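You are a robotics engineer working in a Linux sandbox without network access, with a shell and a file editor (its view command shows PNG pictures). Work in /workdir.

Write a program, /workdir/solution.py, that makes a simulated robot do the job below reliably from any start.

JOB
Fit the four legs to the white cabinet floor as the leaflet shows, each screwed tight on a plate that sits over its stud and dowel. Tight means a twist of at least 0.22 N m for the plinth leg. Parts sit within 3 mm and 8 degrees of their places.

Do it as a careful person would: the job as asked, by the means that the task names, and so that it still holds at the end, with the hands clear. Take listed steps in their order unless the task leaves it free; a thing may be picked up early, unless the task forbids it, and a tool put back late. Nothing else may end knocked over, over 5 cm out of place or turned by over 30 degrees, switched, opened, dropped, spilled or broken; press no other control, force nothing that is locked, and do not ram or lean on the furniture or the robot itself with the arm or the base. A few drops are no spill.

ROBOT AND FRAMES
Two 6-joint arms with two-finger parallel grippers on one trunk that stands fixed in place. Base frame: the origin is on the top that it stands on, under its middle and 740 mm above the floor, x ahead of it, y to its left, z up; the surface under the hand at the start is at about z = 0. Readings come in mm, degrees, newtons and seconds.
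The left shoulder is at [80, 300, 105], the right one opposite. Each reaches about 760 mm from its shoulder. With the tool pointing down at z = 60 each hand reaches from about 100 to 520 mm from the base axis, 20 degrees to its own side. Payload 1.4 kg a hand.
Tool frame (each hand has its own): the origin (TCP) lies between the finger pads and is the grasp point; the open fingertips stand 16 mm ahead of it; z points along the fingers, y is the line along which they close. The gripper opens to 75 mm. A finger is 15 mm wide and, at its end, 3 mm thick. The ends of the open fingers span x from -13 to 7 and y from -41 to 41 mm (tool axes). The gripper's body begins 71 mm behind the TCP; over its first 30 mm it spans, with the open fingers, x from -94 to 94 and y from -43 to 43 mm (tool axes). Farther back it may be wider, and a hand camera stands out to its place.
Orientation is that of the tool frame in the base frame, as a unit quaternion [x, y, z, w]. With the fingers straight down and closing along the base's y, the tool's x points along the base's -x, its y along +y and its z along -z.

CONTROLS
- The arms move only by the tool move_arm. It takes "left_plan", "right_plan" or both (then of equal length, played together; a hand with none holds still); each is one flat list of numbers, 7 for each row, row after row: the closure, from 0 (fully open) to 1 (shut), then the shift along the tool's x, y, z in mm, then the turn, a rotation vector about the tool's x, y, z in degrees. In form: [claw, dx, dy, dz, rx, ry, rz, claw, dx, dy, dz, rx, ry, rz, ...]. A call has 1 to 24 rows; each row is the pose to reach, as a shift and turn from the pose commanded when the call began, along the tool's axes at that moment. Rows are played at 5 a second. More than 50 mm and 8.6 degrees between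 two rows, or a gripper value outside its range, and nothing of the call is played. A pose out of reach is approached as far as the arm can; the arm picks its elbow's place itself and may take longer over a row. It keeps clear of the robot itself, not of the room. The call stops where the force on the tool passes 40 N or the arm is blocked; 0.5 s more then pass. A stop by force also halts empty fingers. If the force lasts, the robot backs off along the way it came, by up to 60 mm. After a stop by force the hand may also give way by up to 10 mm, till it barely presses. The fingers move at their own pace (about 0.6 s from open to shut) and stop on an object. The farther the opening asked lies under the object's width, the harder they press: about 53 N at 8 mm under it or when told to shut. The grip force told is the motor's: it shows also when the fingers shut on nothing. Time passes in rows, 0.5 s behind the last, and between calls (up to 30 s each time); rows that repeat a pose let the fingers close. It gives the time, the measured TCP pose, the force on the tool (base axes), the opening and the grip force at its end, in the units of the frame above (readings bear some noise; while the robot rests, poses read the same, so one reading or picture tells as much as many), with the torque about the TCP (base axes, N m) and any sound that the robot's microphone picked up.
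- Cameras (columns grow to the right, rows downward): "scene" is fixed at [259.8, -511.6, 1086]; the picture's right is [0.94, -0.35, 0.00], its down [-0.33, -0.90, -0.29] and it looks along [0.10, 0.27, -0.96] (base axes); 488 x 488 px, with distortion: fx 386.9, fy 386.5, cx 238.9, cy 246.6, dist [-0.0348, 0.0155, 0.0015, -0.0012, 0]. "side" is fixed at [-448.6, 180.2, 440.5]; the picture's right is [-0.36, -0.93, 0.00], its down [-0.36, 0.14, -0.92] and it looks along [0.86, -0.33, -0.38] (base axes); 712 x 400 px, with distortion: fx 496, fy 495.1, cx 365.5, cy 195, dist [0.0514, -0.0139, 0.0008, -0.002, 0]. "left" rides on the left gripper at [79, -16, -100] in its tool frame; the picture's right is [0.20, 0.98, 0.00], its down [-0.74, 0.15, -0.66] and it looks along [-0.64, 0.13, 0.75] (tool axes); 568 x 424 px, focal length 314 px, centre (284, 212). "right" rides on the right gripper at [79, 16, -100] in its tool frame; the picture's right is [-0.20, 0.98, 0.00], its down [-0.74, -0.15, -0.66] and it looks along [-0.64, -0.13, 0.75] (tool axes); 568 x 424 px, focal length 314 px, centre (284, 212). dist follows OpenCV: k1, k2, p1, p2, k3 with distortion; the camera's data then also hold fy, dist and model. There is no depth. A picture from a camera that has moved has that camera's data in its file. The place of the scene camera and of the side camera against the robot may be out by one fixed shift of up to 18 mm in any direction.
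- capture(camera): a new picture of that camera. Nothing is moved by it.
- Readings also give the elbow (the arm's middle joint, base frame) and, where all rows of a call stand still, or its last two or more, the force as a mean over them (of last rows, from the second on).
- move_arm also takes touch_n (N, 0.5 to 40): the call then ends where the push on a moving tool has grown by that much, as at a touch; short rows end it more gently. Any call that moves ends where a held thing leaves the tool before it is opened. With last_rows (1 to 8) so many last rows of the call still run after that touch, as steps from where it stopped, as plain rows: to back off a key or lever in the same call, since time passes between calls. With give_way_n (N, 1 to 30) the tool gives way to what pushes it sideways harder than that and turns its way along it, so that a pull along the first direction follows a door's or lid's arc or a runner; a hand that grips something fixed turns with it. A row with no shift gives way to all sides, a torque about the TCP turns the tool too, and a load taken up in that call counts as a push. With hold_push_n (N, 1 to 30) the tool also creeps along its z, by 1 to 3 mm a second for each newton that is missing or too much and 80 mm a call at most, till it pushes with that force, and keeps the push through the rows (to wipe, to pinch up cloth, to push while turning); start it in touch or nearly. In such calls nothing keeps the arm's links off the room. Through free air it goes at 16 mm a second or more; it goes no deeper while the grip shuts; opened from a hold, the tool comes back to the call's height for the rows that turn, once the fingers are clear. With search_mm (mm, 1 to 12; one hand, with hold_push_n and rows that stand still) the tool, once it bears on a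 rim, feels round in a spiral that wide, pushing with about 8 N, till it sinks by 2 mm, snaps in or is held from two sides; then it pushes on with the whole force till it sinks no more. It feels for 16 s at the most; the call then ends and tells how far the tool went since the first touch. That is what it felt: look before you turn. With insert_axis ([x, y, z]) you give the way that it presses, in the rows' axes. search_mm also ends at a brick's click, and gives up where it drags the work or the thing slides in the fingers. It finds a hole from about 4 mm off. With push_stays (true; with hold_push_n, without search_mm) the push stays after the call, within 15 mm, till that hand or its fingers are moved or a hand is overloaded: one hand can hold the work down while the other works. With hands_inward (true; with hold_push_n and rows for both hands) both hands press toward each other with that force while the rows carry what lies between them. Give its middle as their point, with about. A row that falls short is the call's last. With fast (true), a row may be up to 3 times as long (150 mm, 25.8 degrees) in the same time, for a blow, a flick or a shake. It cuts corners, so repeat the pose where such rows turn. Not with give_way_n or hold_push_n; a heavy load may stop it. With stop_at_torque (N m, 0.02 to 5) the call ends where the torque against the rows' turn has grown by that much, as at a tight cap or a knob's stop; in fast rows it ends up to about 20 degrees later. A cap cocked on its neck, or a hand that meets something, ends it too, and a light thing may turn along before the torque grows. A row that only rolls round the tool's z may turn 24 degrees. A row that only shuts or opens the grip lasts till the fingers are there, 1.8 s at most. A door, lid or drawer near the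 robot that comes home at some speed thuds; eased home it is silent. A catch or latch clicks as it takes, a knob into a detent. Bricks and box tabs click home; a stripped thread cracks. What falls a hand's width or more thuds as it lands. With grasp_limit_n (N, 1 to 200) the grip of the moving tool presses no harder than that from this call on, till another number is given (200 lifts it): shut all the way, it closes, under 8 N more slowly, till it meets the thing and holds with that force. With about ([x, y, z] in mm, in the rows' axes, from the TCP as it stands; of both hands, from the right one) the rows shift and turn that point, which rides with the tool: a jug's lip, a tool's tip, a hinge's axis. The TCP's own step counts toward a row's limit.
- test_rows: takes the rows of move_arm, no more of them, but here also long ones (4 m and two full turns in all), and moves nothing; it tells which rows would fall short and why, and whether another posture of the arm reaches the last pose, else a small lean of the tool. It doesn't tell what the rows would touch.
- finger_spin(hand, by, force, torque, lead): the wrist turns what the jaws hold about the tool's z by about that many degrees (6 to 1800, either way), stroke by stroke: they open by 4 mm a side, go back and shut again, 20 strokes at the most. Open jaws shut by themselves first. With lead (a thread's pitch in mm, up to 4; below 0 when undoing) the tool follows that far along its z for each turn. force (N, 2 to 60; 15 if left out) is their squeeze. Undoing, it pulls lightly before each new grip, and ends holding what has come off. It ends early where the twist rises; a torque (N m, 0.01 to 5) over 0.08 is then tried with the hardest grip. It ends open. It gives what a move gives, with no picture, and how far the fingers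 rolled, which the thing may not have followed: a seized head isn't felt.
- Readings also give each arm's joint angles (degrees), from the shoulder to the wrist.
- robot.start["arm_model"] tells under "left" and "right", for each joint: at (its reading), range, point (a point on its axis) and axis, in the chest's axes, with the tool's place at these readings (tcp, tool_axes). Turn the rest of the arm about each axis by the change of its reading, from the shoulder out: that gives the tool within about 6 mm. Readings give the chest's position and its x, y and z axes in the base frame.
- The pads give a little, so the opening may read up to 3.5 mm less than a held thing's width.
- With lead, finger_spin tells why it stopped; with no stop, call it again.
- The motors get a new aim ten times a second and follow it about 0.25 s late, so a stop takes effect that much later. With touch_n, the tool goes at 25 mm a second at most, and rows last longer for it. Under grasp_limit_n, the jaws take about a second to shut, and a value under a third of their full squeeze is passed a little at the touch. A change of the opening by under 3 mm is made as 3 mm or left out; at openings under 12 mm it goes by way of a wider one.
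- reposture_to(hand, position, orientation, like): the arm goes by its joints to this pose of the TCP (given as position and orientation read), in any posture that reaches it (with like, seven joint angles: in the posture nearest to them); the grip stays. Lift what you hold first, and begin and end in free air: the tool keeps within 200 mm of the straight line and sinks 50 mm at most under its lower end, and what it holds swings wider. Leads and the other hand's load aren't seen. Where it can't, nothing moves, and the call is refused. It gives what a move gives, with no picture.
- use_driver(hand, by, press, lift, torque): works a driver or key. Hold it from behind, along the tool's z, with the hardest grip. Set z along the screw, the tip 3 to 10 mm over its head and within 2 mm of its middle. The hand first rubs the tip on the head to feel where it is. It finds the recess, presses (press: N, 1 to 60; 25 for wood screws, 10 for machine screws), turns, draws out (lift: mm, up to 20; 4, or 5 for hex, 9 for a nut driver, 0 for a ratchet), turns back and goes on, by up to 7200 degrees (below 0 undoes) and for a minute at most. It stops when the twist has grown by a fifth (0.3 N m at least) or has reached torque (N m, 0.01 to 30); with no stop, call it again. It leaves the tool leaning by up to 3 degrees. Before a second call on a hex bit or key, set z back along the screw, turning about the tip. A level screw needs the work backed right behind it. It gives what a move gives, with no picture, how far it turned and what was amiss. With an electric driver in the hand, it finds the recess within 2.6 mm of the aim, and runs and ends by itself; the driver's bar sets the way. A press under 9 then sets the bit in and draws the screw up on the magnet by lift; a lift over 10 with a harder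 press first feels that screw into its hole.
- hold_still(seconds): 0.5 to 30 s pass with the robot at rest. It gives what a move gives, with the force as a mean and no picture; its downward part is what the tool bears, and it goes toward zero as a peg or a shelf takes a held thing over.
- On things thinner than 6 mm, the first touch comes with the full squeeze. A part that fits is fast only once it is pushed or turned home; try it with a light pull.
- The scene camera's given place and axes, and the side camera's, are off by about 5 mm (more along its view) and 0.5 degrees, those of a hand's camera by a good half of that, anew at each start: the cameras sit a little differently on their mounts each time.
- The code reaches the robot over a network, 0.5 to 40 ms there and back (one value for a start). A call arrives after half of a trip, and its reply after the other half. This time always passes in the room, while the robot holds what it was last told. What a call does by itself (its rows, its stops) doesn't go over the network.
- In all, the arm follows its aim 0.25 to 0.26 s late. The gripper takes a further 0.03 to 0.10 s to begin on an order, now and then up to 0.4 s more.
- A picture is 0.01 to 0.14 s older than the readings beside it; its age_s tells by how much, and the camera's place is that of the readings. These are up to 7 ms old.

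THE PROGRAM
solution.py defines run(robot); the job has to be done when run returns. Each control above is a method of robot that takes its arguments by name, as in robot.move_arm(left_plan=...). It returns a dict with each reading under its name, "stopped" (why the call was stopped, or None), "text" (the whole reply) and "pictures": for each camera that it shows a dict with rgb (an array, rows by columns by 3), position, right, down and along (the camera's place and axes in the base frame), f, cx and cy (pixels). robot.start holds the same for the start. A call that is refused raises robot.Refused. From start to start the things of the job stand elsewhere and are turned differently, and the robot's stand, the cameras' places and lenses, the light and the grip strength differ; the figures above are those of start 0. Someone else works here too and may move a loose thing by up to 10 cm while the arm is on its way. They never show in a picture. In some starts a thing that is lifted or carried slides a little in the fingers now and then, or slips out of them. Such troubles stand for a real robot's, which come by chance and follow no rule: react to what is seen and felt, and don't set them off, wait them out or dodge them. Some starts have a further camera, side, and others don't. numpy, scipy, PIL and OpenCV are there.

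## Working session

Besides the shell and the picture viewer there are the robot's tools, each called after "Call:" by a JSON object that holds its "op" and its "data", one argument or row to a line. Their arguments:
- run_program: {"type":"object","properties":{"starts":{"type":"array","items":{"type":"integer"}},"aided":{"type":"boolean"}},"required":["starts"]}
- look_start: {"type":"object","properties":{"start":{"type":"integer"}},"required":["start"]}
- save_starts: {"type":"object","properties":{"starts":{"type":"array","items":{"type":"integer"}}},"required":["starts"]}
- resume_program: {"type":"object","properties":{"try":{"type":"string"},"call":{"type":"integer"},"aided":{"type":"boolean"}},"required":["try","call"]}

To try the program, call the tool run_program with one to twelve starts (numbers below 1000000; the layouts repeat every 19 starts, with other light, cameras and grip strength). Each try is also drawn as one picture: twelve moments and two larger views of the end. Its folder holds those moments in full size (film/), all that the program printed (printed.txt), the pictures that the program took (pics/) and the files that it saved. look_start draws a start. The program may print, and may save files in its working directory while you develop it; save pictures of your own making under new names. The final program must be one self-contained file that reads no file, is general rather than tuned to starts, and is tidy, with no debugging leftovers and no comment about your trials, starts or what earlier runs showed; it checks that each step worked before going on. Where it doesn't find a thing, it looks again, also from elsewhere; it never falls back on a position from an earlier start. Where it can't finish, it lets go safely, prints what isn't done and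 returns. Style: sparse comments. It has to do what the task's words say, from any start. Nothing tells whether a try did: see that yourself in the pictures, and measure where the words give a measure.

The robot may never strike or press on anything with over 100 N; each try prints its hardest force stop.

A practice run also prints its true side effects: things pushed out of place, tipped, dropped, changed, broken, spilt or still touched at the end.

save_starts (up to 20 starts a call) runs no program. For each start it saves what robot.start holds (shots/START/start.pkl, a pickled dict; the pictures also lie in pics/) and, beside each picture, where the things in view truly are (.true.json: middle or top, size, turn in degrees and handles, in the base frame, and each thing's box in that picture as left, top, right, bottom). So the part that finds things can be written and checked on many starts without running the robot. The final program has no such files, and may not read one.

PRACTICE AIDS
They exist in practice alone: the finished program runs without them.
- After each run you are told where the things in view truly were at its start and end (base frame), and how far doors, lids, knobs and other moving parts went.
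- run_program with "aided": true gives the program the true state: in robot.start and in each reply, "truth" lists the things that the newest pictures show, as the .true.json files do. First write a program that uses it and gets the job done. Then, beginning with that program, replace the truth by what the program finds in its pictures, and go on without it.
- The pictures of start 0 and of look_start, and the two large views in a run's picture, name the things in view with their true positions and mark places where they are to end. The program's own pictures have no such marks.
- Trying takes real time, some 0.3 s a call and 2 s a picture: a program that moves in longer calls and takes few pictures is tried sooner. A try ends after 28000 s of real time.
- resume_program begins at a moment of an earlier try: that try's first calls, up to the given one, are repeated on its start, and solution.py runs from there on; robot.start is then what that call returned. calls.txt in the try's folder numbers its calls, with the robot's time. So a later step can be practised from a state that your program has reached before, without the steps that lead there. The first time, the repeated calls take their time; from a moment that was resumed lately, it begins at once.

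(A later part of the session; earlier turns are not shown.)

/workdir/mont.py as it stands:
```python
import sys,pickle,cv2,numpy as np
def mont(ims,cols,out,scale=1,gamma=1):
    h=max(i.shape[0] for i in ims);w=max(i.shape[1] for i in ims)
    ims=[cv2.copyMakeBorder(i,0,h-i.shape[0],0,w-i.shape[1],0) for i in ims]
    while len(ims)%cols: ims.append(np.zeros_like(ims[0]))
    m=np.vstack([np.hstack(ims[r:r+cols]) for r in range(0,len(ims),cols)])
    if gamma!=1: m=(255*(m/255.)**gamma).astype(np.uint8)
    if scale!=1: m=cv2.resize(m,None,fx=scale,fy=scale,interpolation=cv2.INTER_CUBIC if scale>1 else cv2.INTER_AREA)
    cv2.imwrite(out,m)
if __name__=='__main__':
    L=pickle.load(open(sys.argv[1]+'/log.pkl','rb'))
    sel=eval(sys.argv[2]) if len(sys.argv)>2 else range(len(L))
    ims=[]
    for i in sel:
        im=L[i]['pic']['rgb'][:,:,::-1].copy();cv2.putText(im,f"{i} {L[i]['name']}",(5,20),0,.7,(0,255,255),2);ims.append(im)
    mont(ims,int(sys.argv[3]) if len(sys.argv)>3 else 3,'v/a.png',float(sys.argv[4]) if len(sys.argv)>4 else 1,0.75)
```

Call:
{"op": "run_program", "data": {
  "starts": [418,419,420,421,422,423,424,425,426,427]
}}

```text
start 418: the program ran to its end; ended at 1375 s after 1102 calls; force stops 0; side effects: none; picture: runs/052_start418/film.png
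truly, at the start (base frame, mm): leg plate middle [206.0, 179.0, 9.0], turned 41.0 degrees; leg plate middle [-4.0, -117.0, 9.0], turned -120.0 degrees; leg plate middle [673.0, -525.0, 9.0], turned -35.0 degrees; leg plate middle [532.0, -332.0, 9.0], turned -137.0 degrees; plinth leg middle [97.0, 93.0, 20.0], turned 78.0 degrees; plinth leg middle [329.0, 122.0, 20.0], turned -103.0 degrees; plinth leg middle [486.0, -448.0, 20.0], turned -160.0 degrees; plinth leg middle [383.0, -494.0, 20.0], turned -122.0 degrees; pine offcut middle [184.0, 481.0, 10.0], turned -76.0 degrees; leg stand middle [150.0, -12.0, 13.0], turned -44.0 degrees; leaflet middle [626.0, -73.0, 133.0], turned -45.0 degrees; leg stand middle [590.0, -449.0, 13.0], turned -45.0 degrees
truly, at the end (base frame, mm): leg plate middle [472.0, -222.0, 27.0], turned -44.0 degrees; leg plate middle [199.0, -153.0, 27.0], turned 136.0 degrees; leg plate middle [371.0, -324.0, 27.0], turned -47.0 degrees; leg plate middle [301.0, -51.0, 27.0], turned 135.0 degrees; plinth leg middle [466.0, -216.0, 79.0], turned -131.0 degrees; plinth leg middle [308.0, -57.0, 79.0], turned -4.0 degrees; plinth leg middle [364.0, -317.0, 79.0], turned -179.0 degrees; plinth leg middle [206.0, -159.0, 79.0], turned -131.0 degrees; pine offcut middle [184.0, 481.0, 10.0], turned -76.0 degrees; sanding block middle [-106.0, 771.0, 14.0], turned -28.0 degrees
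Trying again: the leg slipped out of the right hand.
All four legs are tight on their plates.

start 419: the program ran to its end; ended at 1563 s after 1231 calls; force stops 0; side effects: none; picture: runs/052_start419/film.png
truly, at the start (base frame, mm): leg plate middle [113.0, 146.0, 9.0], turned -141.0 degrees; leg plate middle [163.0, 552.0, 9.0], turned -148.0 degrees; leg plate middle [453.0, -330.0, 9.0], turned 28.0 degrees; leg plate middle [76.0, -96.0, 9.0], turned 90.0 degrees; plinth leg middle [364.0, 535.0, 20.0], turned 98.0 degrees; plinth leg middle [227.0, 272.0, 20.0], turned 58.0 degrees; plinth leg middle [391.0, -235.0, 20.0], turned -123.0 degrees; plinth leg middle [144.0, -134.0, 20.0], turned 28.0 degrees; leg stand middle [328.0, 415.0, 13.0], turned -67.0 degrees; leg stand middle [244.0, -198.0, 13.0], turned -67.0 degrees; leaflet middle [557.0, 116.0, 133.0], turned -84.0 degrees; brad box middle [670.0, -480.0, 18.0], turned -73.0 degrees
truly, at the end (base frame, mm): leg plate middle [377.0, 201.0, 27.0], turned 90.0 degrees; leg plate middle [233.0, -41.0, 27.0], turned -90.0 degrees; leg plate middle [377.0, -42.0, 27.0], turned -88.0 degrees; leg plate middle [233.0, 202.0, 27.0], turned 90.0 degrees; plinth leg middle [233.0, 192.0, 79.0], turned 74.0 degrees; plinth leg middle [377.0, -32.0, 79.0], turned -124.0 degrees; plinth leg middle [377.0, 192.0, 79.0], turned 30.0 degrees; plinth leg middle [233.0, -32.0, 79.0], turned -161.0 degrees; leg stand middle [328.0, 415.0, 13.0], turned -67.0 degrees
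Trying again: the leg is not where it was seen.
Trying again: the leg slipped out of the right hand.
All four legs are tight on their plates.

start 420: the program ran to its end; ended at 1305 s after 1013 calls; force stops 0; side effects: none; picture: runs/052_start420/film.png
truly, at the start (base frame, mm): leg plate middle [447.0, 97.0, 9.0], turned 81.0 degrees; leg plate middle [95.0, 124.0, 9.0], turned 70.0 degrees; leg plate middle [279.0, -188.0, 9.0], turned 82.0 degrees; leg plate middle [449.0, -139.0, 9.0], turned 109.0 degrees; plinth leg middle [191.0, 533.0, 20.0], turned 120.0 degrees; plinth leg middle [195.0, 293.0, 20.0], turned -131.0 degrees; plinth leg middle [398.0, -243.0, 20.0], turned 91.0 degrees; plinth leg middle [270.0, -371.0, 20.0], turned -142.0 degrees; leg stand middle [300.0, -285.0, 13.0], turned -90.0 degrees; leg stand middle [300.0, 445.0, 13.0], turned -90.0 degrees; leaflet middle [595.0, 172.0, 133.0], turned -91.0 degrees; brad box middle [670.0, -480.0, 18.0], turned -73.0 degrees
truly, at the end (base frame, mm): leg plate middle [377.0, 202.0, 27.0], turned 90.0 degrees; leg plate middle [233.0, 201.0, 27.0], turned 89.0 degrees; leg plate middle [377.0, -42.0, 27.0], turned -90.0 degrees; leg plate middle [233.0, -42.0, 27.0], turned -90.0 degrees; plinth leg middle [233.0, -32.0, 79.0], turned -153.0 degrees; plinth leg middle [377.0, -32.0, 79.0], turned 51.0 degrees; plinth leg middle [233.0, 192.0, 79.0], turned 132.0 degrees; plinth leg middle [377.0, 192.0, 79.0], turned -93.0 degrees; leg stand middle [300.0, 445.0, 13.0], turned -90.0 degrees
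All four legs are tight on their plates.

start 421: the program ran to its end; ended at 1367 s after 1141 calls; force stops 0; side effects: none; picture: runs/052_start421/film.png
truly, at the start (base frame, mm): leg plate middle [309.0, 563.0, 9.0], turned 88.0 degrees; leg plate middle [134.0, 520.0, 9.0], turned 117.0 degrees; leg plate middle [363.0, 67.0, 9.0], turned 32.0 degrees; leg plate middle [33.0, 128.0, 9.0], turned -159.0 degrees; plinth leg middle [311.0, 769.0, 20.0], turned -86.0 degrees; plinth leg middle [149.0, 698.0, 20.0], turned -180.0 degrees; plinth leg middle [124.0, 210.0, 20.0], turned 153.0 degrees; plinth leg middle [464.0, -9.0, 20.0], turned -23.0 degrees; leaflet middle [573.0, 420.0, 133.0], turned -88.0 degrees; leg stand middle [367.0, -56.0, 13.0], turned -70.0 degrees; brad box middle [670.0, -230.0, 18.0], turned -73.0 degrees; leg stand middle [300.0, 695.0, 13.0], turned -90.0 degrees
truly, at the end (base frame, mm): leg plate middle [233.0, 452.0, 27.0], turned 91.0 degrees; leg plate middle [377.0, 452.0, 27.0], turned 90.0 degrees; leg plate middle [377.0, 208.0, 27.0], turned -90.0 degrees; leg plate middle [233.0, 208.0, 27.0], turned -90.0 degrees; plinth leg middle [233.0, 218.0, 79.0], turned -131.0 degrees; plinth leg middle [377.0, 218.0, 79.0], turned -99.0 degrees; plinth leg middle [377.0, 442.0, 79.0], turned 115.0 degrees; plinth leg middle [233.0, 442.0, 79.0], turned -127.0 degrees; leg stand middle [300.0, 695.0, 13.0], turned -90.0 degrees
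Trying again: the plate did not go down over its dowel.
Trying again: the left arm does not reach.
While putting a part down: no free way for the left arm.
All four legs are tight on their plates.

start 422: the program ran to its end; ended at 1353 s after 1066 calls; force stops 0; side effects: none; picture: runs/052_start422/film.png
truly, at the start (base frame, mm): leg plate middle [33.0, 162.0, 9.0], turned -146.0 degrees; leg plate middle [501.0, 267.0, 9.0], turned -162.0 degrees; leg plate middle [213.0, -462.0, 9.0], turned 112.0 degrees; leg plate middle [181.0, -239.0, 9.0], turned 11.0 degrees; plinth leg middle [303.0, 509.0, 21.0], turned 122.0 degrees; plinth leg middle [208.0, 455.0, 20.0], turned 113.0 degrees; plinth leg middle [338.0, -198.0, 20.0], turned -101.0 degrees; plinth leg middle [524.0, -507.0, 20.0], turned -85.0 degrees; leg stand middle [367.0, -369.0, 13.0], turned -109.0 degrees; leg stand middle [279.0, 389.0, 13.0], turned -91.0 degrees; leaflet middle [642.0, -9.0, 133.0], turned -79.0 degrees; brad box middle [670.0, -530.0, 18.0], turned -73.0 degrees; pine offcut middle [670.0, 610.0, 10.0], turned -121.0 degrees
truly, at the end (base frame, mm): leg plate middle [233.0, 151.0, 27.0], turned 91.0 degrees; leg plate middle [377.0, 151.0, 27.0], turned 90.0 degrees; leg plate middle [234.0, -91.0, 27.0], turned -91.0 degrees; leg plate middle [377.0, -91.0, 27.0], turned -90.0 degrees; plinth leg middle [377.0, 142.0, 79.0], turned 167.0 degrees; plinth leg middle [233.0, -82.0, 78.0], turned -135.0 degrees; plinth leg middle [233.0, 142.0, 79.0], turned -86.0 degrees; plinth leg middle [377.0, -82.0, 79.0], turned 147.0 degrees; leg stand middle [279.0, 389.0, 13.0], turned -91.0 degrees
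All four legs are tight on their plates.

start 423: the program ran to its end; ended at 1531 s after 1219 calls; force stops 0; side effects: none; picture: runs/052_start423/film.png
truly, at the start (base frame, mm): leg plate middle [446.0, 205.0, 9.0], turned -139.0 degrees; leg plate middle [140.0, 39.0, 9.0], turned -114.0 degrees; leg plate middle [231.0, -248.0, 9.0], turned -103.0 degrees; leg plate middle [429.0, -238.0, 9.0], turned 70.0 degrees; plinth leg middle [431.0, 341.0, 20.0], turned 138.0 degrees; plinth leg middle [144.0, 355.0, 21.0], turned 80.0 degrees; plinth leg middle [359.0, -450.0, 20.0], turned -128.0 degrees; plinth leg middle [80.0, -50.0, 20.0], turned 5.0 degrees; leg stand middle [300.0, -335.0, 13.0], turned -90.0 degrees; leg stand middle [300.0, 395.0, 13.0], turned -90.0 degrees; leaflet middle [633.0, 127.0, 133.0], turned -83.0 degrees; brad box middle [670.0, -530.0, 18.0], turned -73.0 degrees; pine offcut middle [670.0, 610.0, 10.0], turned -121.0 degrees
truly, at the end (base frame, mm): leg plate middle [377.0, 151.0, 27.0], turned 90.0 degrees; leg plate middle [233.0, -92.0, 27.0], turned -90.0 degrees; leg plate middle [377.0, -91.0, 27.0], turned -90.0 degrees; leg plate middle [233.0, 152.0, 27.0], turned 91.0 degrees; plinth leg middle [233.0, 142.0, 79.0], turned -172.0 degrees; plinth leg middle [377.0, -82.0, 79.0], turned 151.0 degrees; plinth leg middle [233.0, -82.0, 79.0], turned -143.0 degrees; plinth leg middle [377.0, 142.0, 79.0], turned -8.0 degrees; leg stand middle [299.0, 400.0, 13.0], turned -91.0 degrees; leg stand middle [300.0, -335.0, 13.0], turned -90.0 degrees
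Trying again: the fingers did not close on the part.
All four legs are tight on their plates.

start 424: the program ran to its end; ended at 1250 s after 964 calls; force stops 0; side effects: none; picture: runs/052_start424/film.png
truly, at the start (base frame, mm): leg plate middle [432.0, 426.0, 9.0], turned -47.0 degrees; leg plate middle [408.0, 248.0, 9.0], turned -111.0 degrees; leg plate middle [180.0, -153.0, 9.0], turned 121.0 degrees; leg plate middle [322.0, -179.0, 9.0], turned 140.0 degrees; plinth leg middle [181.0, 398.0, 27.0], turned -31.0 degrees; plinth leg middle [153.0, 496.0, 20.0], turned 158.0 degrees; plinth leg middle [112.0, -122.0, 21.0], turned 74.0 degrees; plinth leg middle [301.0, -288.0, 20.0], turned -37.0 degrees; leg stand middle [199.0, -282.0, 13.0], turned -89.0 degrees; leg stand middle [157.0, 431.0, 13.0], turned -67.0 degrees; brad box middle [620.0, -480.0, 18.0], turned -73.0 degrees; leaflet middle [574.0, -19.0, 133.0], turned -89.0 degrees; pine offcut middle [620.0, 660.0, 10.0], turned -121.0 degrees
truly, at the end (base frame, mm): leg plate middle [327.0, -42.0, 27.0], turned -90.0 degrees; leg plate middle [327.0, 202.0, 27.0], turned 90.0 degrees; leg plate middle [183.0, 201.0, 27.0], turned 92.0 degrees; leg plate middle [184.0, -41.0, 27.0], turned -90.0 degrees; plinth leg middle [327.0, 192.0, 79.0], turned -95.0 degrees; plinth leg middle [183.0, 192.0, 79.0], turned -162.0 degrees; plinth leg middle [183.0, -32.0, 79.0], turned -37.0 degrees; plinth leg middle [327.0, -32.0, 79.0], turned -125.0 degrees; leg stand middle [157.0, 431.0, 13.0], turned -67.0 degrees; leg stand middle [199.0, -282.0, 13.0], turned -89.0 degrees
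All four legs are tight on their plates.

start 425: the program ran to its end; ended at 1279 s after 985 calls; force stops 0; side effects: none; picture: runs/052_start425/film.png
truly, at the start (base frame, mm): leg plate middle [333.0, 505.0, 9.0], turned -27.0 degrees; leg plate middle [222.0, 278.0, 9.0], turned 146.0 degrees; leg plate middle [255.0, -234.0, 9.0], turned 159.0 degrees; leg plate middle [540.0, -304.0, 9.0], turned 56.0 degrees; plinth leg middle [412.0, 360.0, 20.0], turned 152.0 degrees; plinth leg middle [384.0, 257.0, 20.0], turned -148.0 degrees; plinth leg middle [204.0, -452.0, 20.0], turned -91.0 degrees; plinth leg middle [115.0, -450.0, 20.0], turned -118.0 degrees; leg stand middle [324.0, 393.0, 13.0], turned -90.0 degrees; leg stand middle [219.0, -368.0, 13.0], turned -97.0 degrees; leaflet middle [613.0, 36.0, 133.0], turned -95.0 degrees; brad box middle [670.0, -530.0, 18.0], turned -73.0 degrees; pine offcut middle [670.0, 610.0, 10.0], turned -121.0 degrees
truly, at the end (base frame, mm): leg plate middle [234.0, -92.0, 27.0], turned -91.0 degrees; leg plate middle [376.0, 152.0, 27.0], turned 90.0 degrees; leg plate middle [232.0, 152.0, 27.0], turned 90.0 degrees; leg plate middle [378.0, -91.0, 27.0], turned -90.0 degrees; plinth leg middle [233.0, 142.0, 79.0], turned -134.0 degrees; plinth leg middle [233.0, -82.0, 79.0], turned 162.0 degrees; plinth leg middle [377.0, -82.0, 78.0], turned 17.0 degrees; plinth leg middle [377.0, 142.0, 78.0], turned 8.0 degrees; leg stand middle [219.0, -368.0, 13.0], turned -97.0 degrees; leg stand middle [324.0, 393.0, 13.0], turned -90.0 degrees
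Trying again: the leg slipped out of the right hand.
All four legs are tight on their plates.

start 426: the program ran to its end; ended at 1207 s after 984 calls; force stops 0; side effects: none; picture: runs/052_start426/film.png
truly, at the start (base frame, mm): leg plate middle [69.0, 507.0, 9.0], turned 47.0 degrees; leg plate middle [457.0, 629.0, 9.0], turned 126.0 degrees; leg plate middle [237.0, 72.0, 9.0], turned 68.0 degrees; leg plate middle [376.0, 92.0, 9.0], turned 67.0 degrees; plinth leg middle [198.0, 796.0, 20.0], turned -177.0 degrees; plinth leg middle [367.0, 560.0, 20.0], turned 16.0 degrees; plinth leg middle [211.0, -162.0, 20.0], turned -46.0 degrees; plinth leg middle [493.0, -64.0, 20.0], turned -33.0 degrees; leaflet middle [585.0, 322.0, 133.0], turned -93.0 degrees; leg stand middle [363.0, -30.0, 13.0], turned -89.0 degrees; brad box middle [670.0, -230.0, 18.0], turned -73.0 degrees
truly, at the end (base frame, mm): leg plate middle [233.0, 451.0, 27.0], turned 90.0 degrees; leg plate middle [376.0, 451.0, 27.0], turned 89.0 degrees; leg plate middle [232.0, 209.0, 27.0], turned -90.0 degrees; leg plate middle [377.0, 209.0, 27.0], turned -90.0 degrees; plinth leg middle [377.0, 218.0, 79.0], turned 150.0 degrees; plinth leg middle [233.0, 442.0, 78.0], turned -135.0 degrees; plinth leg middle [233.0, 218.0, 79.0], turned -118.0 degrees; plinth leg middle [377.0, 442.0, 79.0], turned 53.0 degrees; leg stand middle [201.0, 724.0, 13.0], turned -94.0 degrees
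Trying again: the leg slipped out of the left hand.
All four legs are tight on their plates.

start 427: the program ran to its end; ended at 1568 s after 1269 calls; force stops 0; side effects: none; picture: runs/052_start427/film.png
truly, at the start (base frame, mm): leg plate middle [286.0, 444.0, 9.0], turned 125.0 degrees; leg plate middle [157.0, 206.0, 9.0], turned 47.0 degrees; leg plate middle [127.0, -110.0, 9.0], turned 24.0 degrees; leg plate middle [250.0, -234.0, 9.0], turned -176.0 degrees; plinth leg middle [260.0, 310.0, 20.0], turned -105.0 degrees; plinth leg middle [555.0, 265.0, 20.0], turned 149.0 degrees; plinth leg middle [332.0, -320.0, 20.0], turned -20.0 degrees; plinth leg middle [533.0, -248.0, 20.0], turned -135.0 degrees; leg stand middle [372.0, 338.0, 13.0], turned -97.0 degrees; leg stand middle [379.0, -372.0, 13.0], turned -68.0 degrees; leaflet middle [551.0, -6.0, 133.0], turned -100.0 degrees; brad box middle [670.0, -530.0, 18.0], turned -73.0 degrees; pine offcut middle [670.0, 610.0, 10.0], turned -121.0 degrees
truly, at the end (base frame, mm): leg plate middle [233.0, 152.0, 27.0], turned 91.0 degrees; leg plate middle [377.0, 152.0, 27.0], turned 91.0 degrees; leg plate middle [377.0, -92.0, 27.0], turned -91.0 degrees; leg plate middle [233.0, -92.0, 27.0], turned -90.0 degrees; plinth leg middle [233.0, 142.0, 79.0], turned 44.0 degrees; plinth leg middle [377.0, 142.0, 78.0], turned -175.0 degrees; plinth leg middle [233.0, -82.0, 79.0], turned 122.0 degrees; plinth leg middle [377.0, -82.0, 79.0], turned 110.0 degrees
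Trying again: the leg slipped out of the right hand.
All four legs are tight on their plates.
```

```bash
cd /workdir && ls runs/052_start421/pics | grep png | sort -n | sed 's/\.png//;s/_left/L/;s/_right/R/;s/_scene/S/' | tr '\n' ' '; echo; grep -n "does not reach\|no free way" -B14 -A3 solution.py | sed -n 1,110p
```

```text
000L 000R 000S 000_side 009S 010S 015L 019L 024L 029L 034L 038L 043L 050L 056L 066L 072L 084L 092L 104L 110L 116L 122L 133L 140L 152L 161L 172L 181L 189L 199L 208L 217L 225L 235L 239L 247L 262S 268L 275L 283L 290L 301L 316L 328L 333L 338L 345L 354L 359L 371L 385L 395L 400L 407L 413L 419L 427L 434L 443L 451L 461L 466L 472L 479L 487L 492L 505L 511L 518L 523L 534L 553L 628L 635L 641L 651L 657L 670L 676L 684L 691L 705L 711L 721L 726L 736L 744L 812L 818L 824L 834L 840L 853L 859L 867L 873L 884L 890L 958L 964L 970L 980L 983L 986L 994L 1006S 1011L 1017L 1024L 1029L 1041L 1047L 1055L 1062L 1075L 1081L 1089L 1094L 1104L 1118L 1202L 
1077-        self.arms = [Arm(robot, side) for side in SHOULDER]
1078-        self.room = Room(self.arms, self.rng)
1079-        self.scene_pose = None
1080-
1081-    def go(self, arm, q):
1082-        """The soft arm arrives low, so where there is little room it makes for a place above its goal first."""
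1083-        above = q - np.array([0, 4, 0, 0, 0, 0]) * DEG
1084-        room_there, room_above = self.room.clearance(arm, np.array([q, above]), self.room.blocks(arm))
1085-        ends = [above, q] if room_there < min(room_above, 45) else [q]
1086-        for margin in (25, 45, 25, 15) if arm.calibrated else (45, 60, 45, 30):
1087-            corners = self.room.route(arm, ends[0], margin)
1088-            if corners and arm.may_pass(corners + ends[1:]) and all(map(arm.follow, corners[1:] + ends[1:])):
1089-                return
1090-        arm.bad_poses.append(forward(arm.base, q))
1091:        raise Failed(f"no free way for the {arm.side} arm")
1092-
1093-    def go_to(self, arm, M):
1094-        q = arm.solve(M)
1095-        if arm.play_left(q) < -3 * DEG:
1096:            raise Failed(f"the {arm.side} arm does not reach")
1097-        self.go(arm, q)
1098-
1099-    def park(self, arm, first=PARKING[0]):
```

```bash
cd /workdir && python3 - <<'E'
import cv2,glob,sys
sys.path.insert(0,'/workdir')
from mont import mont
d='runs/052_start421/pics/'
ims=[]
for n in ['133_left','140_left','152_left','161_left','189_left','225_left','235_left','239_left','247_left','964_left','970_left','980_left','983_left','986_left','994_left','1006_scene','1011_left','1017_left','1024_left','1029_left']:
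    im=cv2.imread(d+n+'.png')[:424]; cv2.putText(im,n,(5,30),0,1,(0,255,255),2); ims.append(im)
mont(ims,5,'v/a.png',0.54,0.7)
E
```

```text
(no output)
```

View /workdir/v/a.png

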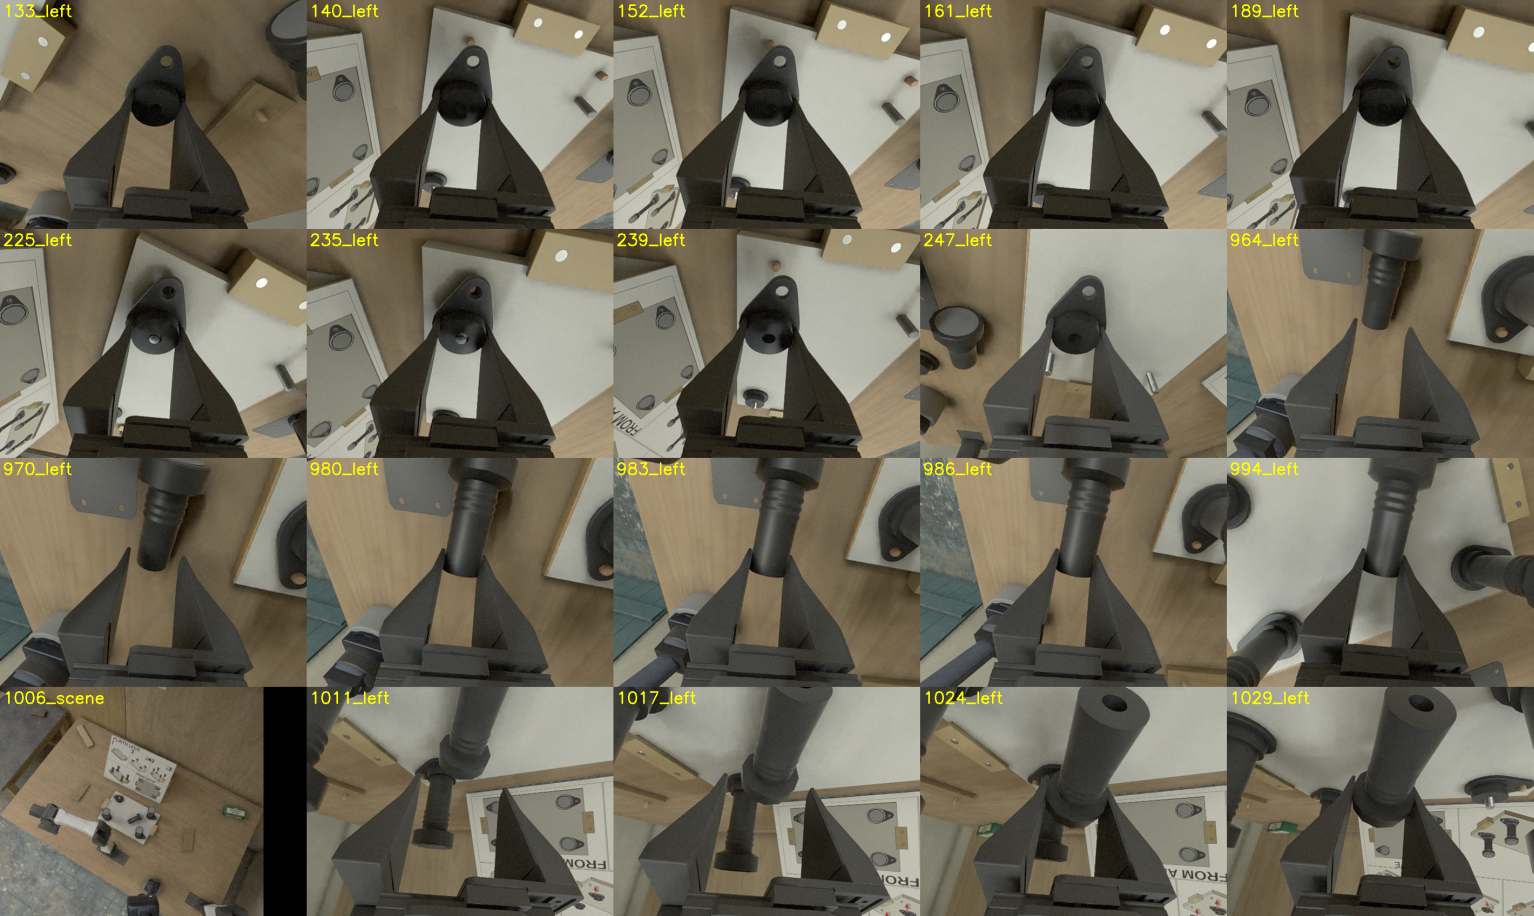

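Call:
{"op": "run_program", "data": {
  "starts": [428,429,430,431,432,433,434,435,436,452]
}}

```text
start 428: the program ran to its end; ended at 1436 s after 1176 calls; force stops 0; side effects: none; picture: runs/053_start428/film.png
truly, at the start (base frame, mm): leg plate middle [444.0, 408.0, 9.0], turned 131.0 degrees; leg plate middle [414.0, 675.0, 9.0], turned -169.0 degrees; leg plate middle [138.0, -8.0, 9.0], turned 167.0 degrees; leg plate middle [355.0, 84.0, 9.0], turned -36.0 degrees; plinth leg middle [129.0, 628.0, 20.0], turned -158.0 degrees; plinth leg middle [336.0, 772.0, 20.0], turned 79.0 degrees; plinth leg middle [279.0, -128.0, 20.0], turned -116.0 degrees; plinth leg middle [125.0, 178.0, 20.0], turned -118.0 degrees; leaflet middle [617.0, 348.0, 133.0], turned -94.0 degrees; brad box middle [670.0, -230.0, 18.0], turned -73.0 degrees; leg stand middle [300.0, -35.0, 13.0], turned -90.0 degrees; leg stand middle [237.0, 679.0, 13.0], turned -73.0 degrees
truly, at the end (base frame, mm): leg plate middle [377.0, 452.0, 27.0], turned 91.0 degrees; leg plate middle [233.0, 209.0, 27.0], turned -92.0 degrees; leg plate middle [377.0, 208.0, 27.0], turned -91.0 degrees; leg plate middle [233.0, 452.0, 27.0], turned 90.0 degrees; plinth leg middle [377.0, 442.0, 79.0], turned -51.0 degrees; plinth leg middle [377.0, 218.0, 78.0], turned -110.0 degrees; plinth leg middle [233.0, 218.0, 78.0], turned -43.0 degrees; plinth leg middle [233.0, 442.0, 79.0], turned 156.0 degrees; leg stand middle [237.0, 679.0, 13.0], turned -73.0 degrees
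Trying again: the plate slipped out of the left hand.
Trying again: the leg slipped out of the left hand.
Trying again: the leg is not seen on its stud.
Trying again: the leg is not seen on its stud.
Trying again: the leg slipped out of the left hand.
All four legs are tight on their plates.

start 429: the program ran to its end; ended at 1292 s after 1067 calls; force stops 0; side effects: none; picture: runs/053_start429/film.png
truly, at the start (base frame, mm): leg plate middle [262.0, 797.0, 9.0], turned 0.0 degrees; leg plate middle [313.0, 586.0, 9.0], turned 34.0 degrees; leg plate middle [396.0, -178.0, 9.0], turned -45.0 degrees; leg plate middle [310.0, 72.0, 9.0], turned 178.0 degrees; plinth leg middle [187.0, 626.0, 20.0], turned -73.0 degrees; plinth leg middle [160.0, 525.0, 20.0], turned -123.0 degrees; plinth leg middle [127.0, 87.0, 20.0], turned 177.0 degrees; plinth leg middle [455.0, 12.0, 20.0], turned -79.0 degrees; leaflet middle [598.0, 309.0, 133.0], turned -91.0 degrees; brad box middle [670.0, -230.0, 18.0], turned -73.0 degrees; leg stand middle [342.0, -18.0, 13.0], turned -101.0 degrees; leg stand middle [300.0, 695.0, 13.0], turned -90.0 degrees
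truly, at the end (base frame, mm): leg plate middle [378.0, 452.0, 27.0], turned 90.0 degrees; leg plate middle [233.0, 208.0, 27.0], turned -91.0 degrees; leg plate middle [233.0, 451.0, 27.0], turned 88.0 degrees; leg plate middle [377.0, 209.0, 27.0], turned -90.0 degrees; plinth leg middle [377.0, 218.0, 79.0], turned -98.0 degrees; plinth leg middle [233.0, 442.0, 79.0], turned -79.0 degrees; plinth leg middle [233.0, 218.0, 79.0], turned 172.0 degrees; plinth leg middle [377.0, 442.0, 79.0], turned -68.0 degrees; leg stand middle [300.0, 695.0, 13.0], turned -90.0 degrees
Trying again: the fingers did not close on the part.
All four legs are tight on their plates.

start 430: the program ran to its end; ended at 1176 s after 943 calls; force stops 0; side effects: none; picture: runs/053_start430/film.png
truly, at the start (base frame, mm): leg plate middle [223.0, 732.0, 9.0], turned -162.0 degrees; leg plate middle [425.0, 553.0, 9.0], turned -143.0 degrees; leg plate middle [326.0, 97.0, 9.0], turned 85.0 degrees; leg plate middle [241.0, -135.0, 9.0], turned 45.0 degrees; plinth leg middle [235.0, 623.0, 20.0], turned 35.0 degrees; plinth leg middle [110.0, 617.0, 20.0], turned -162.0 degrees; plinth leg middle [146.0, 163.0, 20.0], turned -168.0 degrees; plinth leg middle [171.0, -99.0, 20.0], turned -145.0 degrees; leaflet middle [639.0, 266.0, 133.0], turned -98.0 degrees; brad box middle [670.0, -230.0, 18.0], turned -73.0 degrees; leg stand middle [300.0, -35.0, 13.0], turned -90.0 degrees; leg stand middle [404.0, 689.0, 13.0], turned -70.0 degrees
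truly, at the end (base frame, mm): leg plate middle [377.0, 451.0, 27.0], turned 92.0 degrees; leg plate middle [233.0, 208.0, 27.0], turned -90.0 degrees; leg plate middle [377.0, 209.0, 27.0], turned -90.0 degrees; leg plate middle [233.0, 451.0, 27.0], turned 91.0 degrees; plinth leg middle [233.0, 442.0, 79.0], turned -79.0 degrees; plinth leg middle [377.0, 442.0, 79.0], turned -87.0 degrees; plinth leg middle [377.0, 218.0, 79.0], turned -128.0 degrees; plinth leg middle [233.0, 218.0, 79.0], turned -163.0 degrees
All four legs are tight on their plates.

start 431: the program ran to its end; ended at 1420 s after 1123 calls; force stops 0; side effects: none; picture: runs/053_start431/film.png
truly, at the start (base frame, mm): leg plate middle [219.0, -74.0, 9.0], turned -167.0 degrees; leg plate middle [319.0, -26.0, 9.0], turned -51.0 degrees; leg plate middle [348.0, -476.0, 9.0], turned -5.0 degrees; leg plate middle [634.0, -379.0, 9.0], turned 56.0 degrees; plinth leg middle [86.0, -156.0, 20.0], turned 139.0 degrees; plinth leg middle [72.0, 87.0, 20.0], turned -104.0 degrees; plinth leg middle [511.0, -448.0, 21.0], turned -51.0 degrees; plinth leg middle [701.0, -398.0, 20.0], turned -84.0 degrees; pine offcut middle [255.0, 410.0, 10.0], turned -76.0 degrees; leaflet middle [550.0, 17.0, 133.0], turned -48.0 degrees; leg stand middle [145.0, -4.0, 13.0], turned -45.0 degrees
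truly, at the end (base frame, mm): leg plate middle [372.0, -121.0, 27.0], turned 135.0 degrees; leg plate middle [441.0, -395.0, 27.0], turned -45.0 degrees; leg plate middle [270.0, -222.0, 27.0], turned 136.0 degrees; leg plate middle [544.0, -293.0, 27.0], turned -45.0 degrees; plinth leg middle [276.0, -230.0, 79.0], turned 83.0 degrees; plinth leg middle [435.0, -388.0, 79.0], turned 165.0 degrees; plinth leg middle [378.0, -128.0, 79.0], turned -9.0 degrees; plinth leg middle [537.0, -286.0, 79.0], turned 4.0 degrees; sanding block middle [-35.0, 700.0, 14.0], turned -28.0 degrees; pine offcut middle [255.0, 410.0, 10.0], turned -76.0 degrees
All four legs are tight on their plates.

start 432: the program ran to its end; ended at 1265 s after 1027 calls; force stops 0; side effects: none; picture: runs/053_start432/film.png
truly, at the start (base frame, mm): leg plate middle [185.0, -97.0, 9.0], turned 19.0 degrees; leg plate middle [456.0, 50.0, 9.0], turned -8.0 degrees; leg plate middle [432.0, -729.0, 9.0], turned -2.0 degrees; leg plate middle [446.0, -541.0, 9.0], turned 7.0 degrees; plinth leg middle [88.0, 39.0, 20.0], turned 113.0 degrees; plinth leg middle [402.0, -102.0, 20.0], turned 22.0 degrees; plinth leg middle [116.0, -773.0, 20.0], turned -112.0 degrees; plinth leg middle [221.0, -552.0, 20.0], turned -91.0 degrees; leaflet middle [575.0, -247.0, 133.0], turned -88.0 degrees; pine offcut middle [620.0, 260.0, 10.0], turned -121.0 degrees; leg stand middle [321.0, -21.0, 13.0], turned -114.0 degrees; leg stand middle [250.0, -685.0, 13.0], turned -90.0 degrees; sanding block middle [620.0, 670.0, 14.0], turned -73.0 degrees
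truly, at the end (base frame, mm): leg plate middle [327.0, -442.0, 27.0], turned -91.0 degrees; leg plate middle [183.0, -442.0, 27.0], turned -88.0 degrees; leg plate middle [183.0, -198.0, 27.0], turned 90.0 degrees; leg plate middle [327.0, -199.0, 27.0], turned 92.0 degrees; plinth leg middle [183.0, -432.0, 79.0], turned 58.0 degrees; plinth leg middle [327.0, -208.0, 79.0], turned 146.0 degrees; plinth leg middle [183.0, -208.0, 79.0], turned -157.0 degrees; plinth leg middle [327.0, -432.0, 79.0], turned -160.0 degrees; leg stand middle [250.0, -685.0, 13.0], turned -90.0 degrees
Trying again: the right hand was stopped.
All four legs are tight on their plates.

start 433: the program ran to its end; ended at 1219 s after 973 calls; force stops 0; side effects: none; picture: runs/053_start433/film.png
truly, at the start (base frame, mm): leg plate middle [159.0, -140.0, 9.0], turned 174.0 degrees; leg plate middle [256.0, 70.0, 9.0], turned -85.0 degrees; leg plate middle [344.0, -430.0, 9.0], turned -38.0 degrees; leg plate middle [715.0, -301.0, 9.0], turned -141.0 degrees; plinth leg middle [349.0, 3.0, 20.0], turned 72.0 degrees; plinth leg middle [124.0, 75.0, 20.0], turned 39.0 degrees; plinth leg middle [627.0, -641.0, 20.0], turned -111.0 degrees; plinth leg middle [764.0, -494.0, 20.0], turned 53.0 degrees; pine offcut middle [255.0, 410.0, 10.0], turned -76.0 degrees; leaflet middle [570.0, -6.0, 133.0], turned -41.0 degrees; leg stand middle [146.0, -4.0, 13.0], turned -46.0 degrees
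truly, at the end (base frame, mm): leg plate middle [372.0, -122.0, 27.0], turned 135.0 degrees; leg plate middle [270.0, -223.0, 27.0], turned 137.0 degrees; leg plate middle [442.0, -395.0, 27.0], turned -44.0 degrees; leg plate middle [543.0, -293.0, 27.0], turned -46.0 degrees; plinth leg middle [276.0, -230.0, 79.0], turned -118.0 degrees; plinth leg middle [378.0, -128.0, 79.0], turned -139.0 degrees; plinth leg middle [435.0, -388.0, 78.0], turned -59.0 degrees; plinth leg middle [537.0, -286.0, 79.0], turned -129.0 degrees; sanding block middle [-35.0, 700.0, 14.0], turned -28.0 degrees; pine offcut middle [255.0, 410.0, 10.0], turned -76.0 degrees
All four legs are tight on their plates.

start 434: the program ran to its end; ended at 1189 s after 971 calls; force stops 0; side effects: none; picture: runs/053_start434/film.png
truly, at the start (base frame, mm): leg plate middle [365.0, 584.0, 9.0], turned -74.0 degrees; leg plate middle [146.0, 532.0, 9.0], turned 81.0 degrees; leg plate middle [112.0, 79.0, 9.0], turned -127.0 degrees; leg plate middle [455.0, 118.0, 9.0], turned 4.0 degrees; plinth leg middle [167.0, 698.0, 20.0], turned 135.0 degrees; plinth leg middle [376.0, 806.0, 20.0], turned 73.0 degrees; plinth leg middle [147.0, -137.0, 20.0], turned 139.0 degrees; plinth leg middle [266.0, -66.0, 28.0], turned -2.0 degrees; leaflet middle [602.0, 413.0, 133.0], turned -102.0 degrees; brad box middle [670.0, -230.0, 18.0], turned -73.0 degrees; leg stand middle [244.0, -49.0, 13.0], turned -70.0 degrees
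truly, at the end (base frame, mm): leg plate middle [377.0, 208.0, 27.0], turned -90.0 degrees; leg plate middle [233.0, 452.0, 27.0], turned 90.0 degrees; leg plate middle [232.0, 208.0, 27.0], turned -89.0 degrees; leg plate middle [377.0, 452.0, 27.0], turned 91.0 degrees; plinth leg middle [233.0, 218.0, 79.0], turned -90.0 degrees; plinth leg middle [377.0, 442.0, 79.0], turned -125.0 degrees; plinth leg middle [377.0, 218.0, 79.0], turned 121.0 degrees; plinth leg middle [233.0, 442.0, 79.0], turned -122.0 degrees
All four legs are tight on their plates.

start 435: the program ran to its end; ended at 1512 s after 1187 calls; force stops 0; side effects: none; picture: runs/053_start435/film.png
truly, at the start (base frame, mm): leg plate middle [72.0, 111.0, 9.0], turned 106.0 degrees; leg plate middle [230.0, 254.0, 9.0], turned -14.0 degrees; leg plate middle [257.0, -222.0, 9.0], turned -115.0 degrees; leg plate middle [476.0, -130.0, 9.0], turned -108.0 degrees; plinth leg middle [198.0, 382.0, 26.0], turned 149.0 degrees; plinth leg middle [314.0, 369.0, 20.0], turned -87.0 degrees; plinth leg middle [129.0, -503.0, 20.0], turned -104.0 degrees; plinth leg middle [174.0, -144.0, 20.0], turned -126.0 degrees; leg stand middle [293.0, -373.0, 13.0], turned -102.0 degrees; leg stand middle [220.0, 424.0, 13.0], turned -77.0 degrees; leaflet middle [603.0, 147.0, 133.0], turned -83.0 degrees; brad box middle [670.0, -530.0, 18.0], turned -73.0 degrees; pine offcut middle [670.0, 610.0, 10.0], turned -121.0 degrees
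truly, at the end (base frame, mm): leg plate middle [233.0, 152.0, 27.0], turned 90.0 degrees; leg plate middle [377.0, 151.0, 27.0], turned 90.0 degrees; leg plate middle [233.0, -91.0, 27.0], turned -90.0 degrees; leg plate middle [377.0, -92.0, 27.0], turned -90.0 degrees; plinth leg middle [377.0, 142.0, 79.0], turned -171.0 degrees; plinth leg middle [233.0, 142.0, 79.0], turned -112.0 degrees; plinth leg middle [377.0, -82.0, 79.0], turned 160.0 degrees; plinth leg middle [233.0, -82.0, 79.0], turned -140.0 degrees; leg stand middle [220.0, 424.0, 13.0], turned -77.0 degrees; leg stand middle [293.0, -373.0, 13.0], turned -102.0 degrees
All four legs are tight on their plates.

start 436: the program ran to its end; ended at 1351 s after 1081 calls; force stops 0; side effects: none; picture: runs/053_start436/film.png
truly, at the start (base frame, mm): leg plate middle [281.0, 163.0, 9.0], turned 31.0 degrees; leg plate middle [345.0, 35.0, 9.0], turned 133.0 degrees; leg plate middle [492.0, -432.0, 9.0], turned -142.0 degrees; leg plate middle [674.0, -291.0, 9.0], turned 156.0 degrees; plinth leg middle [251.0, 0.0, 20.0], turned 114.0 degrees; plinth leg middle [159.0, -204.0, 20.0], turned -21.0 degrees; plinth leg middle [482.0, -540.0, 20.0], turned 144.0 degrees; plinth leg middle [743.0, -546.0, 20.0], turned -66.0 degrees; pine offcut middle [255.0, 481.0, 10.0], turned -76.0 degrees; leaflet middle [601.0, 50.0, 133.0], turned -46.0 degrees; leg stand middle [145.0, 67.0, 13.0], turned -45.0 degrees; leg stand middle [604.0, -510.0, 13.0], turned -73.0 degrees
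truly, at the end (base frame, mm): leg plate middle [442.0, -324.0, 27.0], turned -45.0 degrees; leg plate middle [270.0, -153.0, 27.0], turned 135.0 degrees; leg plate middle [372.0, -51.0, 27.0], turned 135.0 degrees; leg plate middle [543.0, -222.0, 27.0], turned -45.0 degrees; plinth leg middle [378.0, -57.0, 79.0], turned -173.0 degrees; plinth leg middle [276.0, -159.0, 79.0], turned -71.0 degrees; plinth leg middle [435.0, -317.0, 79.0], turned -161.0 degrees; plinth leg middle [537.0, -216.0, 79.0], turned 127.0 degrees; pine offcut middle [255.0, 481.0, 10.0], turned -76.0 degrees
Trying again: the fingers did not close on the part.
All four legs are tight on their plates.

start 452: the program ran to its end; ended at 1512 s after 1253 calls; force stops 0; side effects: none; picture: runs/053_start452/film.png
truly, at the start (base frame, mm): leg plate middle [159.0, -140.0, 9.0], turned 174.0 degrees; leg plate middle [256.0, 70.0, 9.0], turned -85.0 degrees; leg plate middle [344.0, -430.0, 9.0], turned -38.0 degrees; leg plate middle [715.0, -301.0, 9.0], turned -141.0 degrees; plinth leg middle [349.0, 3.0, 20.0], turned 72.0 degrees; plinth leg middle [124.0, 75.0, 20.0], turned 39.0 degrees; plinth leg middle [627.0, -641.0, 20.0], turned -111.0 degrees; plinth leg middle [764.0, -494.0, 20.0], turned 53.0 degrees; pine offcut middle [255.0, 410.0, 10.0], turned -76.0 degrees; leaflet middle [570.0, -6.0, 133.0], turned -41.0 degrees; leg stand middle [146.0, -4.0, 13.0], turned -46.0 degrees
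truly, at the end (base frame, mm): leg plate middle [372.0, -121.0, 27.0], turned 135.0 degrees; leg plate middle [269.0, -223.0, 27.0], turned 134.0 degrees; leg plate middle [441.0, -395.0, 27.0], turned -45.0 degrees; leg plate middle [543.0, -293.0, 27.0], turned -46.0 degrees; plinth leg middle [276.0, -230.0, 79.0], turned -138.0 degrees; plinth leg middle [378.0, -128.0, 79.0], turned -167.0 degrees; plinth leg middle [435.0, -388.0, 79.0], turned -115.0 degrees; plinth leg middle [537.0, -286.0, 79.0], turned -129.0 degrees; sanding block middle [-35.0, 700.0, 14.0], turned -28.0 degrees; pine offcut middle [255.0, 410.0, 10.0], turned -76.0 degrees
Trying again: the plate slipped out of the left hand.
All four legs are tight on their plates.
```

```bash
cd /workdir && md5sum solution.py sol_v7_final.py runs/052_start418/solution.py runs/053_start452/solution.py && grep -nE "\bopen\(|pickle|imwrite|np\.save|debug|\[\"truth\"\]" solution.py; echo "--- incidents"; cat runs/05[23]_start*/printed.txt | sort | uniq -c | sort -rn; echo "--- tries with slips"; grep -c slipped runs/05[23]_start*/printed.txt | grep -v ":0"; echo "--- 432"; ls runs/053_start432/pics | grep png | sort -n | sed 's/\.png//;s/_left/L/;s/_right/R/;s/_scene/S/' | tr '\n' ' '
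```

```text
695a4b9f02a7cc4e081a63221a41b30f  solution.py
695a4b9f02a7cc4e081a63221a41b30f  sol_v7_final.py
695a4b9f02a7cc4e081a63221a41b30f  runs/052_start418/solution.py
695a4b9f02a7cc4e081a63221a41b30f  runs/053_start452/solution.py
--- incidents
     20 All four legs are tight on their plates.
      4 Trying again: the leg slipped out of the right hand.
      3 Trying again: the leg slipped out of the left hand.
      3 Trying again: the fingers did not close on the part.
      2 Trying again: the plate slipped out of the left hand.
      2 Trying again: the leg is not seen on its stud.
      1 While putting a part down: no free way for the left arm.
      1 Trying again: the right hand was stopped.
      1 Trying again: the plate did not go down over its dowel.
      1 Trying again: the leg is not where it was seen.
      1 Trying again: the left arm does not reach.
--- tries with slips
runs/052_start418/printed.txt:1
runs/052_start419/printed.txt:1
runs/052_start425/printed.txt:1
runs/052_start426/printed.txt:1
runs/052_start427/printed.txt:1
runs/053_start428/printed.txt:3
runs/053_start452/printed.txt:1
--- 432
000L 000R 000S 000_side 006S 007S 012R 016R 021R 026R 030R 036R 041R 047R 054R 065R 074R 084R 091R 102R 108R 115R 122R 131R 138R 147R 155R 166R 171R 179R 185R 198R 206R 216R 225R 236R 241R 248R 252R 258R 266R 277R 282R 294R 300R 309R 315R 325R 331R 340R 346R 353R 361R 369R 377R 390R 397R 407R 412R 423R 437R 514R 520R 527R 537R 543R 560R 566R 576R 581R 592R 600R 605R 610R 624S 629R 635R 643R 648R 658R 683R 688R 763R 769R 775R 785R 791R 804R 811R 819R 826R 837R 849R 920R 926R 933R 941R 948R 962R 968R 977R 982R 992R 1014R 1085R 
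```

View /workdir/runs/053_start428/film.png

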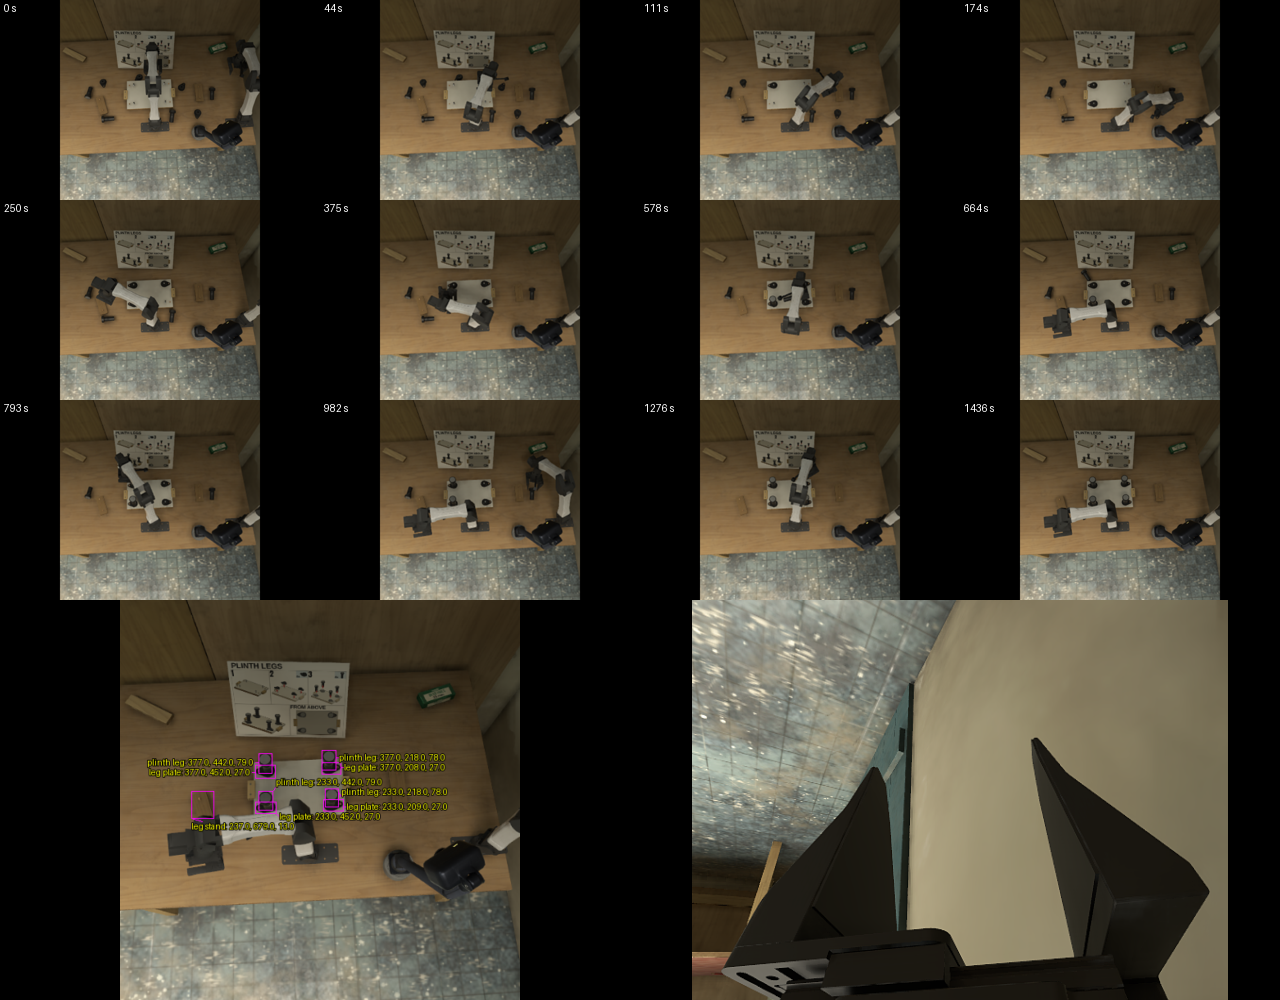

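```bash
cd /workdir && python3 - <<'E'
import cv2,sys
sys.path.insert(0,'/workdir')
from mont import mont
d='runs/053_start432/pics/'
ims=[]
for n in ['576_right','581_right','592_right','600_right','605_right','610_right','624_scene','629_right']:
    im=cv2.imread(d+n+'.png')[:424]; cv2.putText(im,n,(5,30),0,1,(0,255,255),2); ims.append(im)
mont(ims,4,'v/a.png',0.6,0.7)
E
sed -n 555,585p runs/053_start432/calls.txt | tr '\n' ';'
```

```text
555 622.1 s move_arm;556 623.1 s hold_still;557 623.2 s capture;558 623.3 s test_rows;559 625.6 s move_arm;560 627.0 s move_arm;561 628.0 s hold_still;562 628.0 s capture;563 629.1 s move_arm;564 630.2 s move_arm;565 631.2 s move_arm;566 632.1 s move_arm;567 632.8 s move_arm;568 633.8 s move_arm;569 635.1 s move_arm;570 636.0 s move_arm;571 637.4 s move_arm;572 637.4 s test_rows;573 642.8 s move_arm;574 643.6 s move_arm;575 643.7 s capture;576 644.4 s test_rows;577 649.7 s move_arm;578 650.9 s move_arm;579 651.9 s hold_still;580 651.9 s capture;581 652.2 s test_rows;582 652.2 s test_rows;583 653.1 s move_arm;584 653.9 s move_arm;585 654.9 s hold_still;
```

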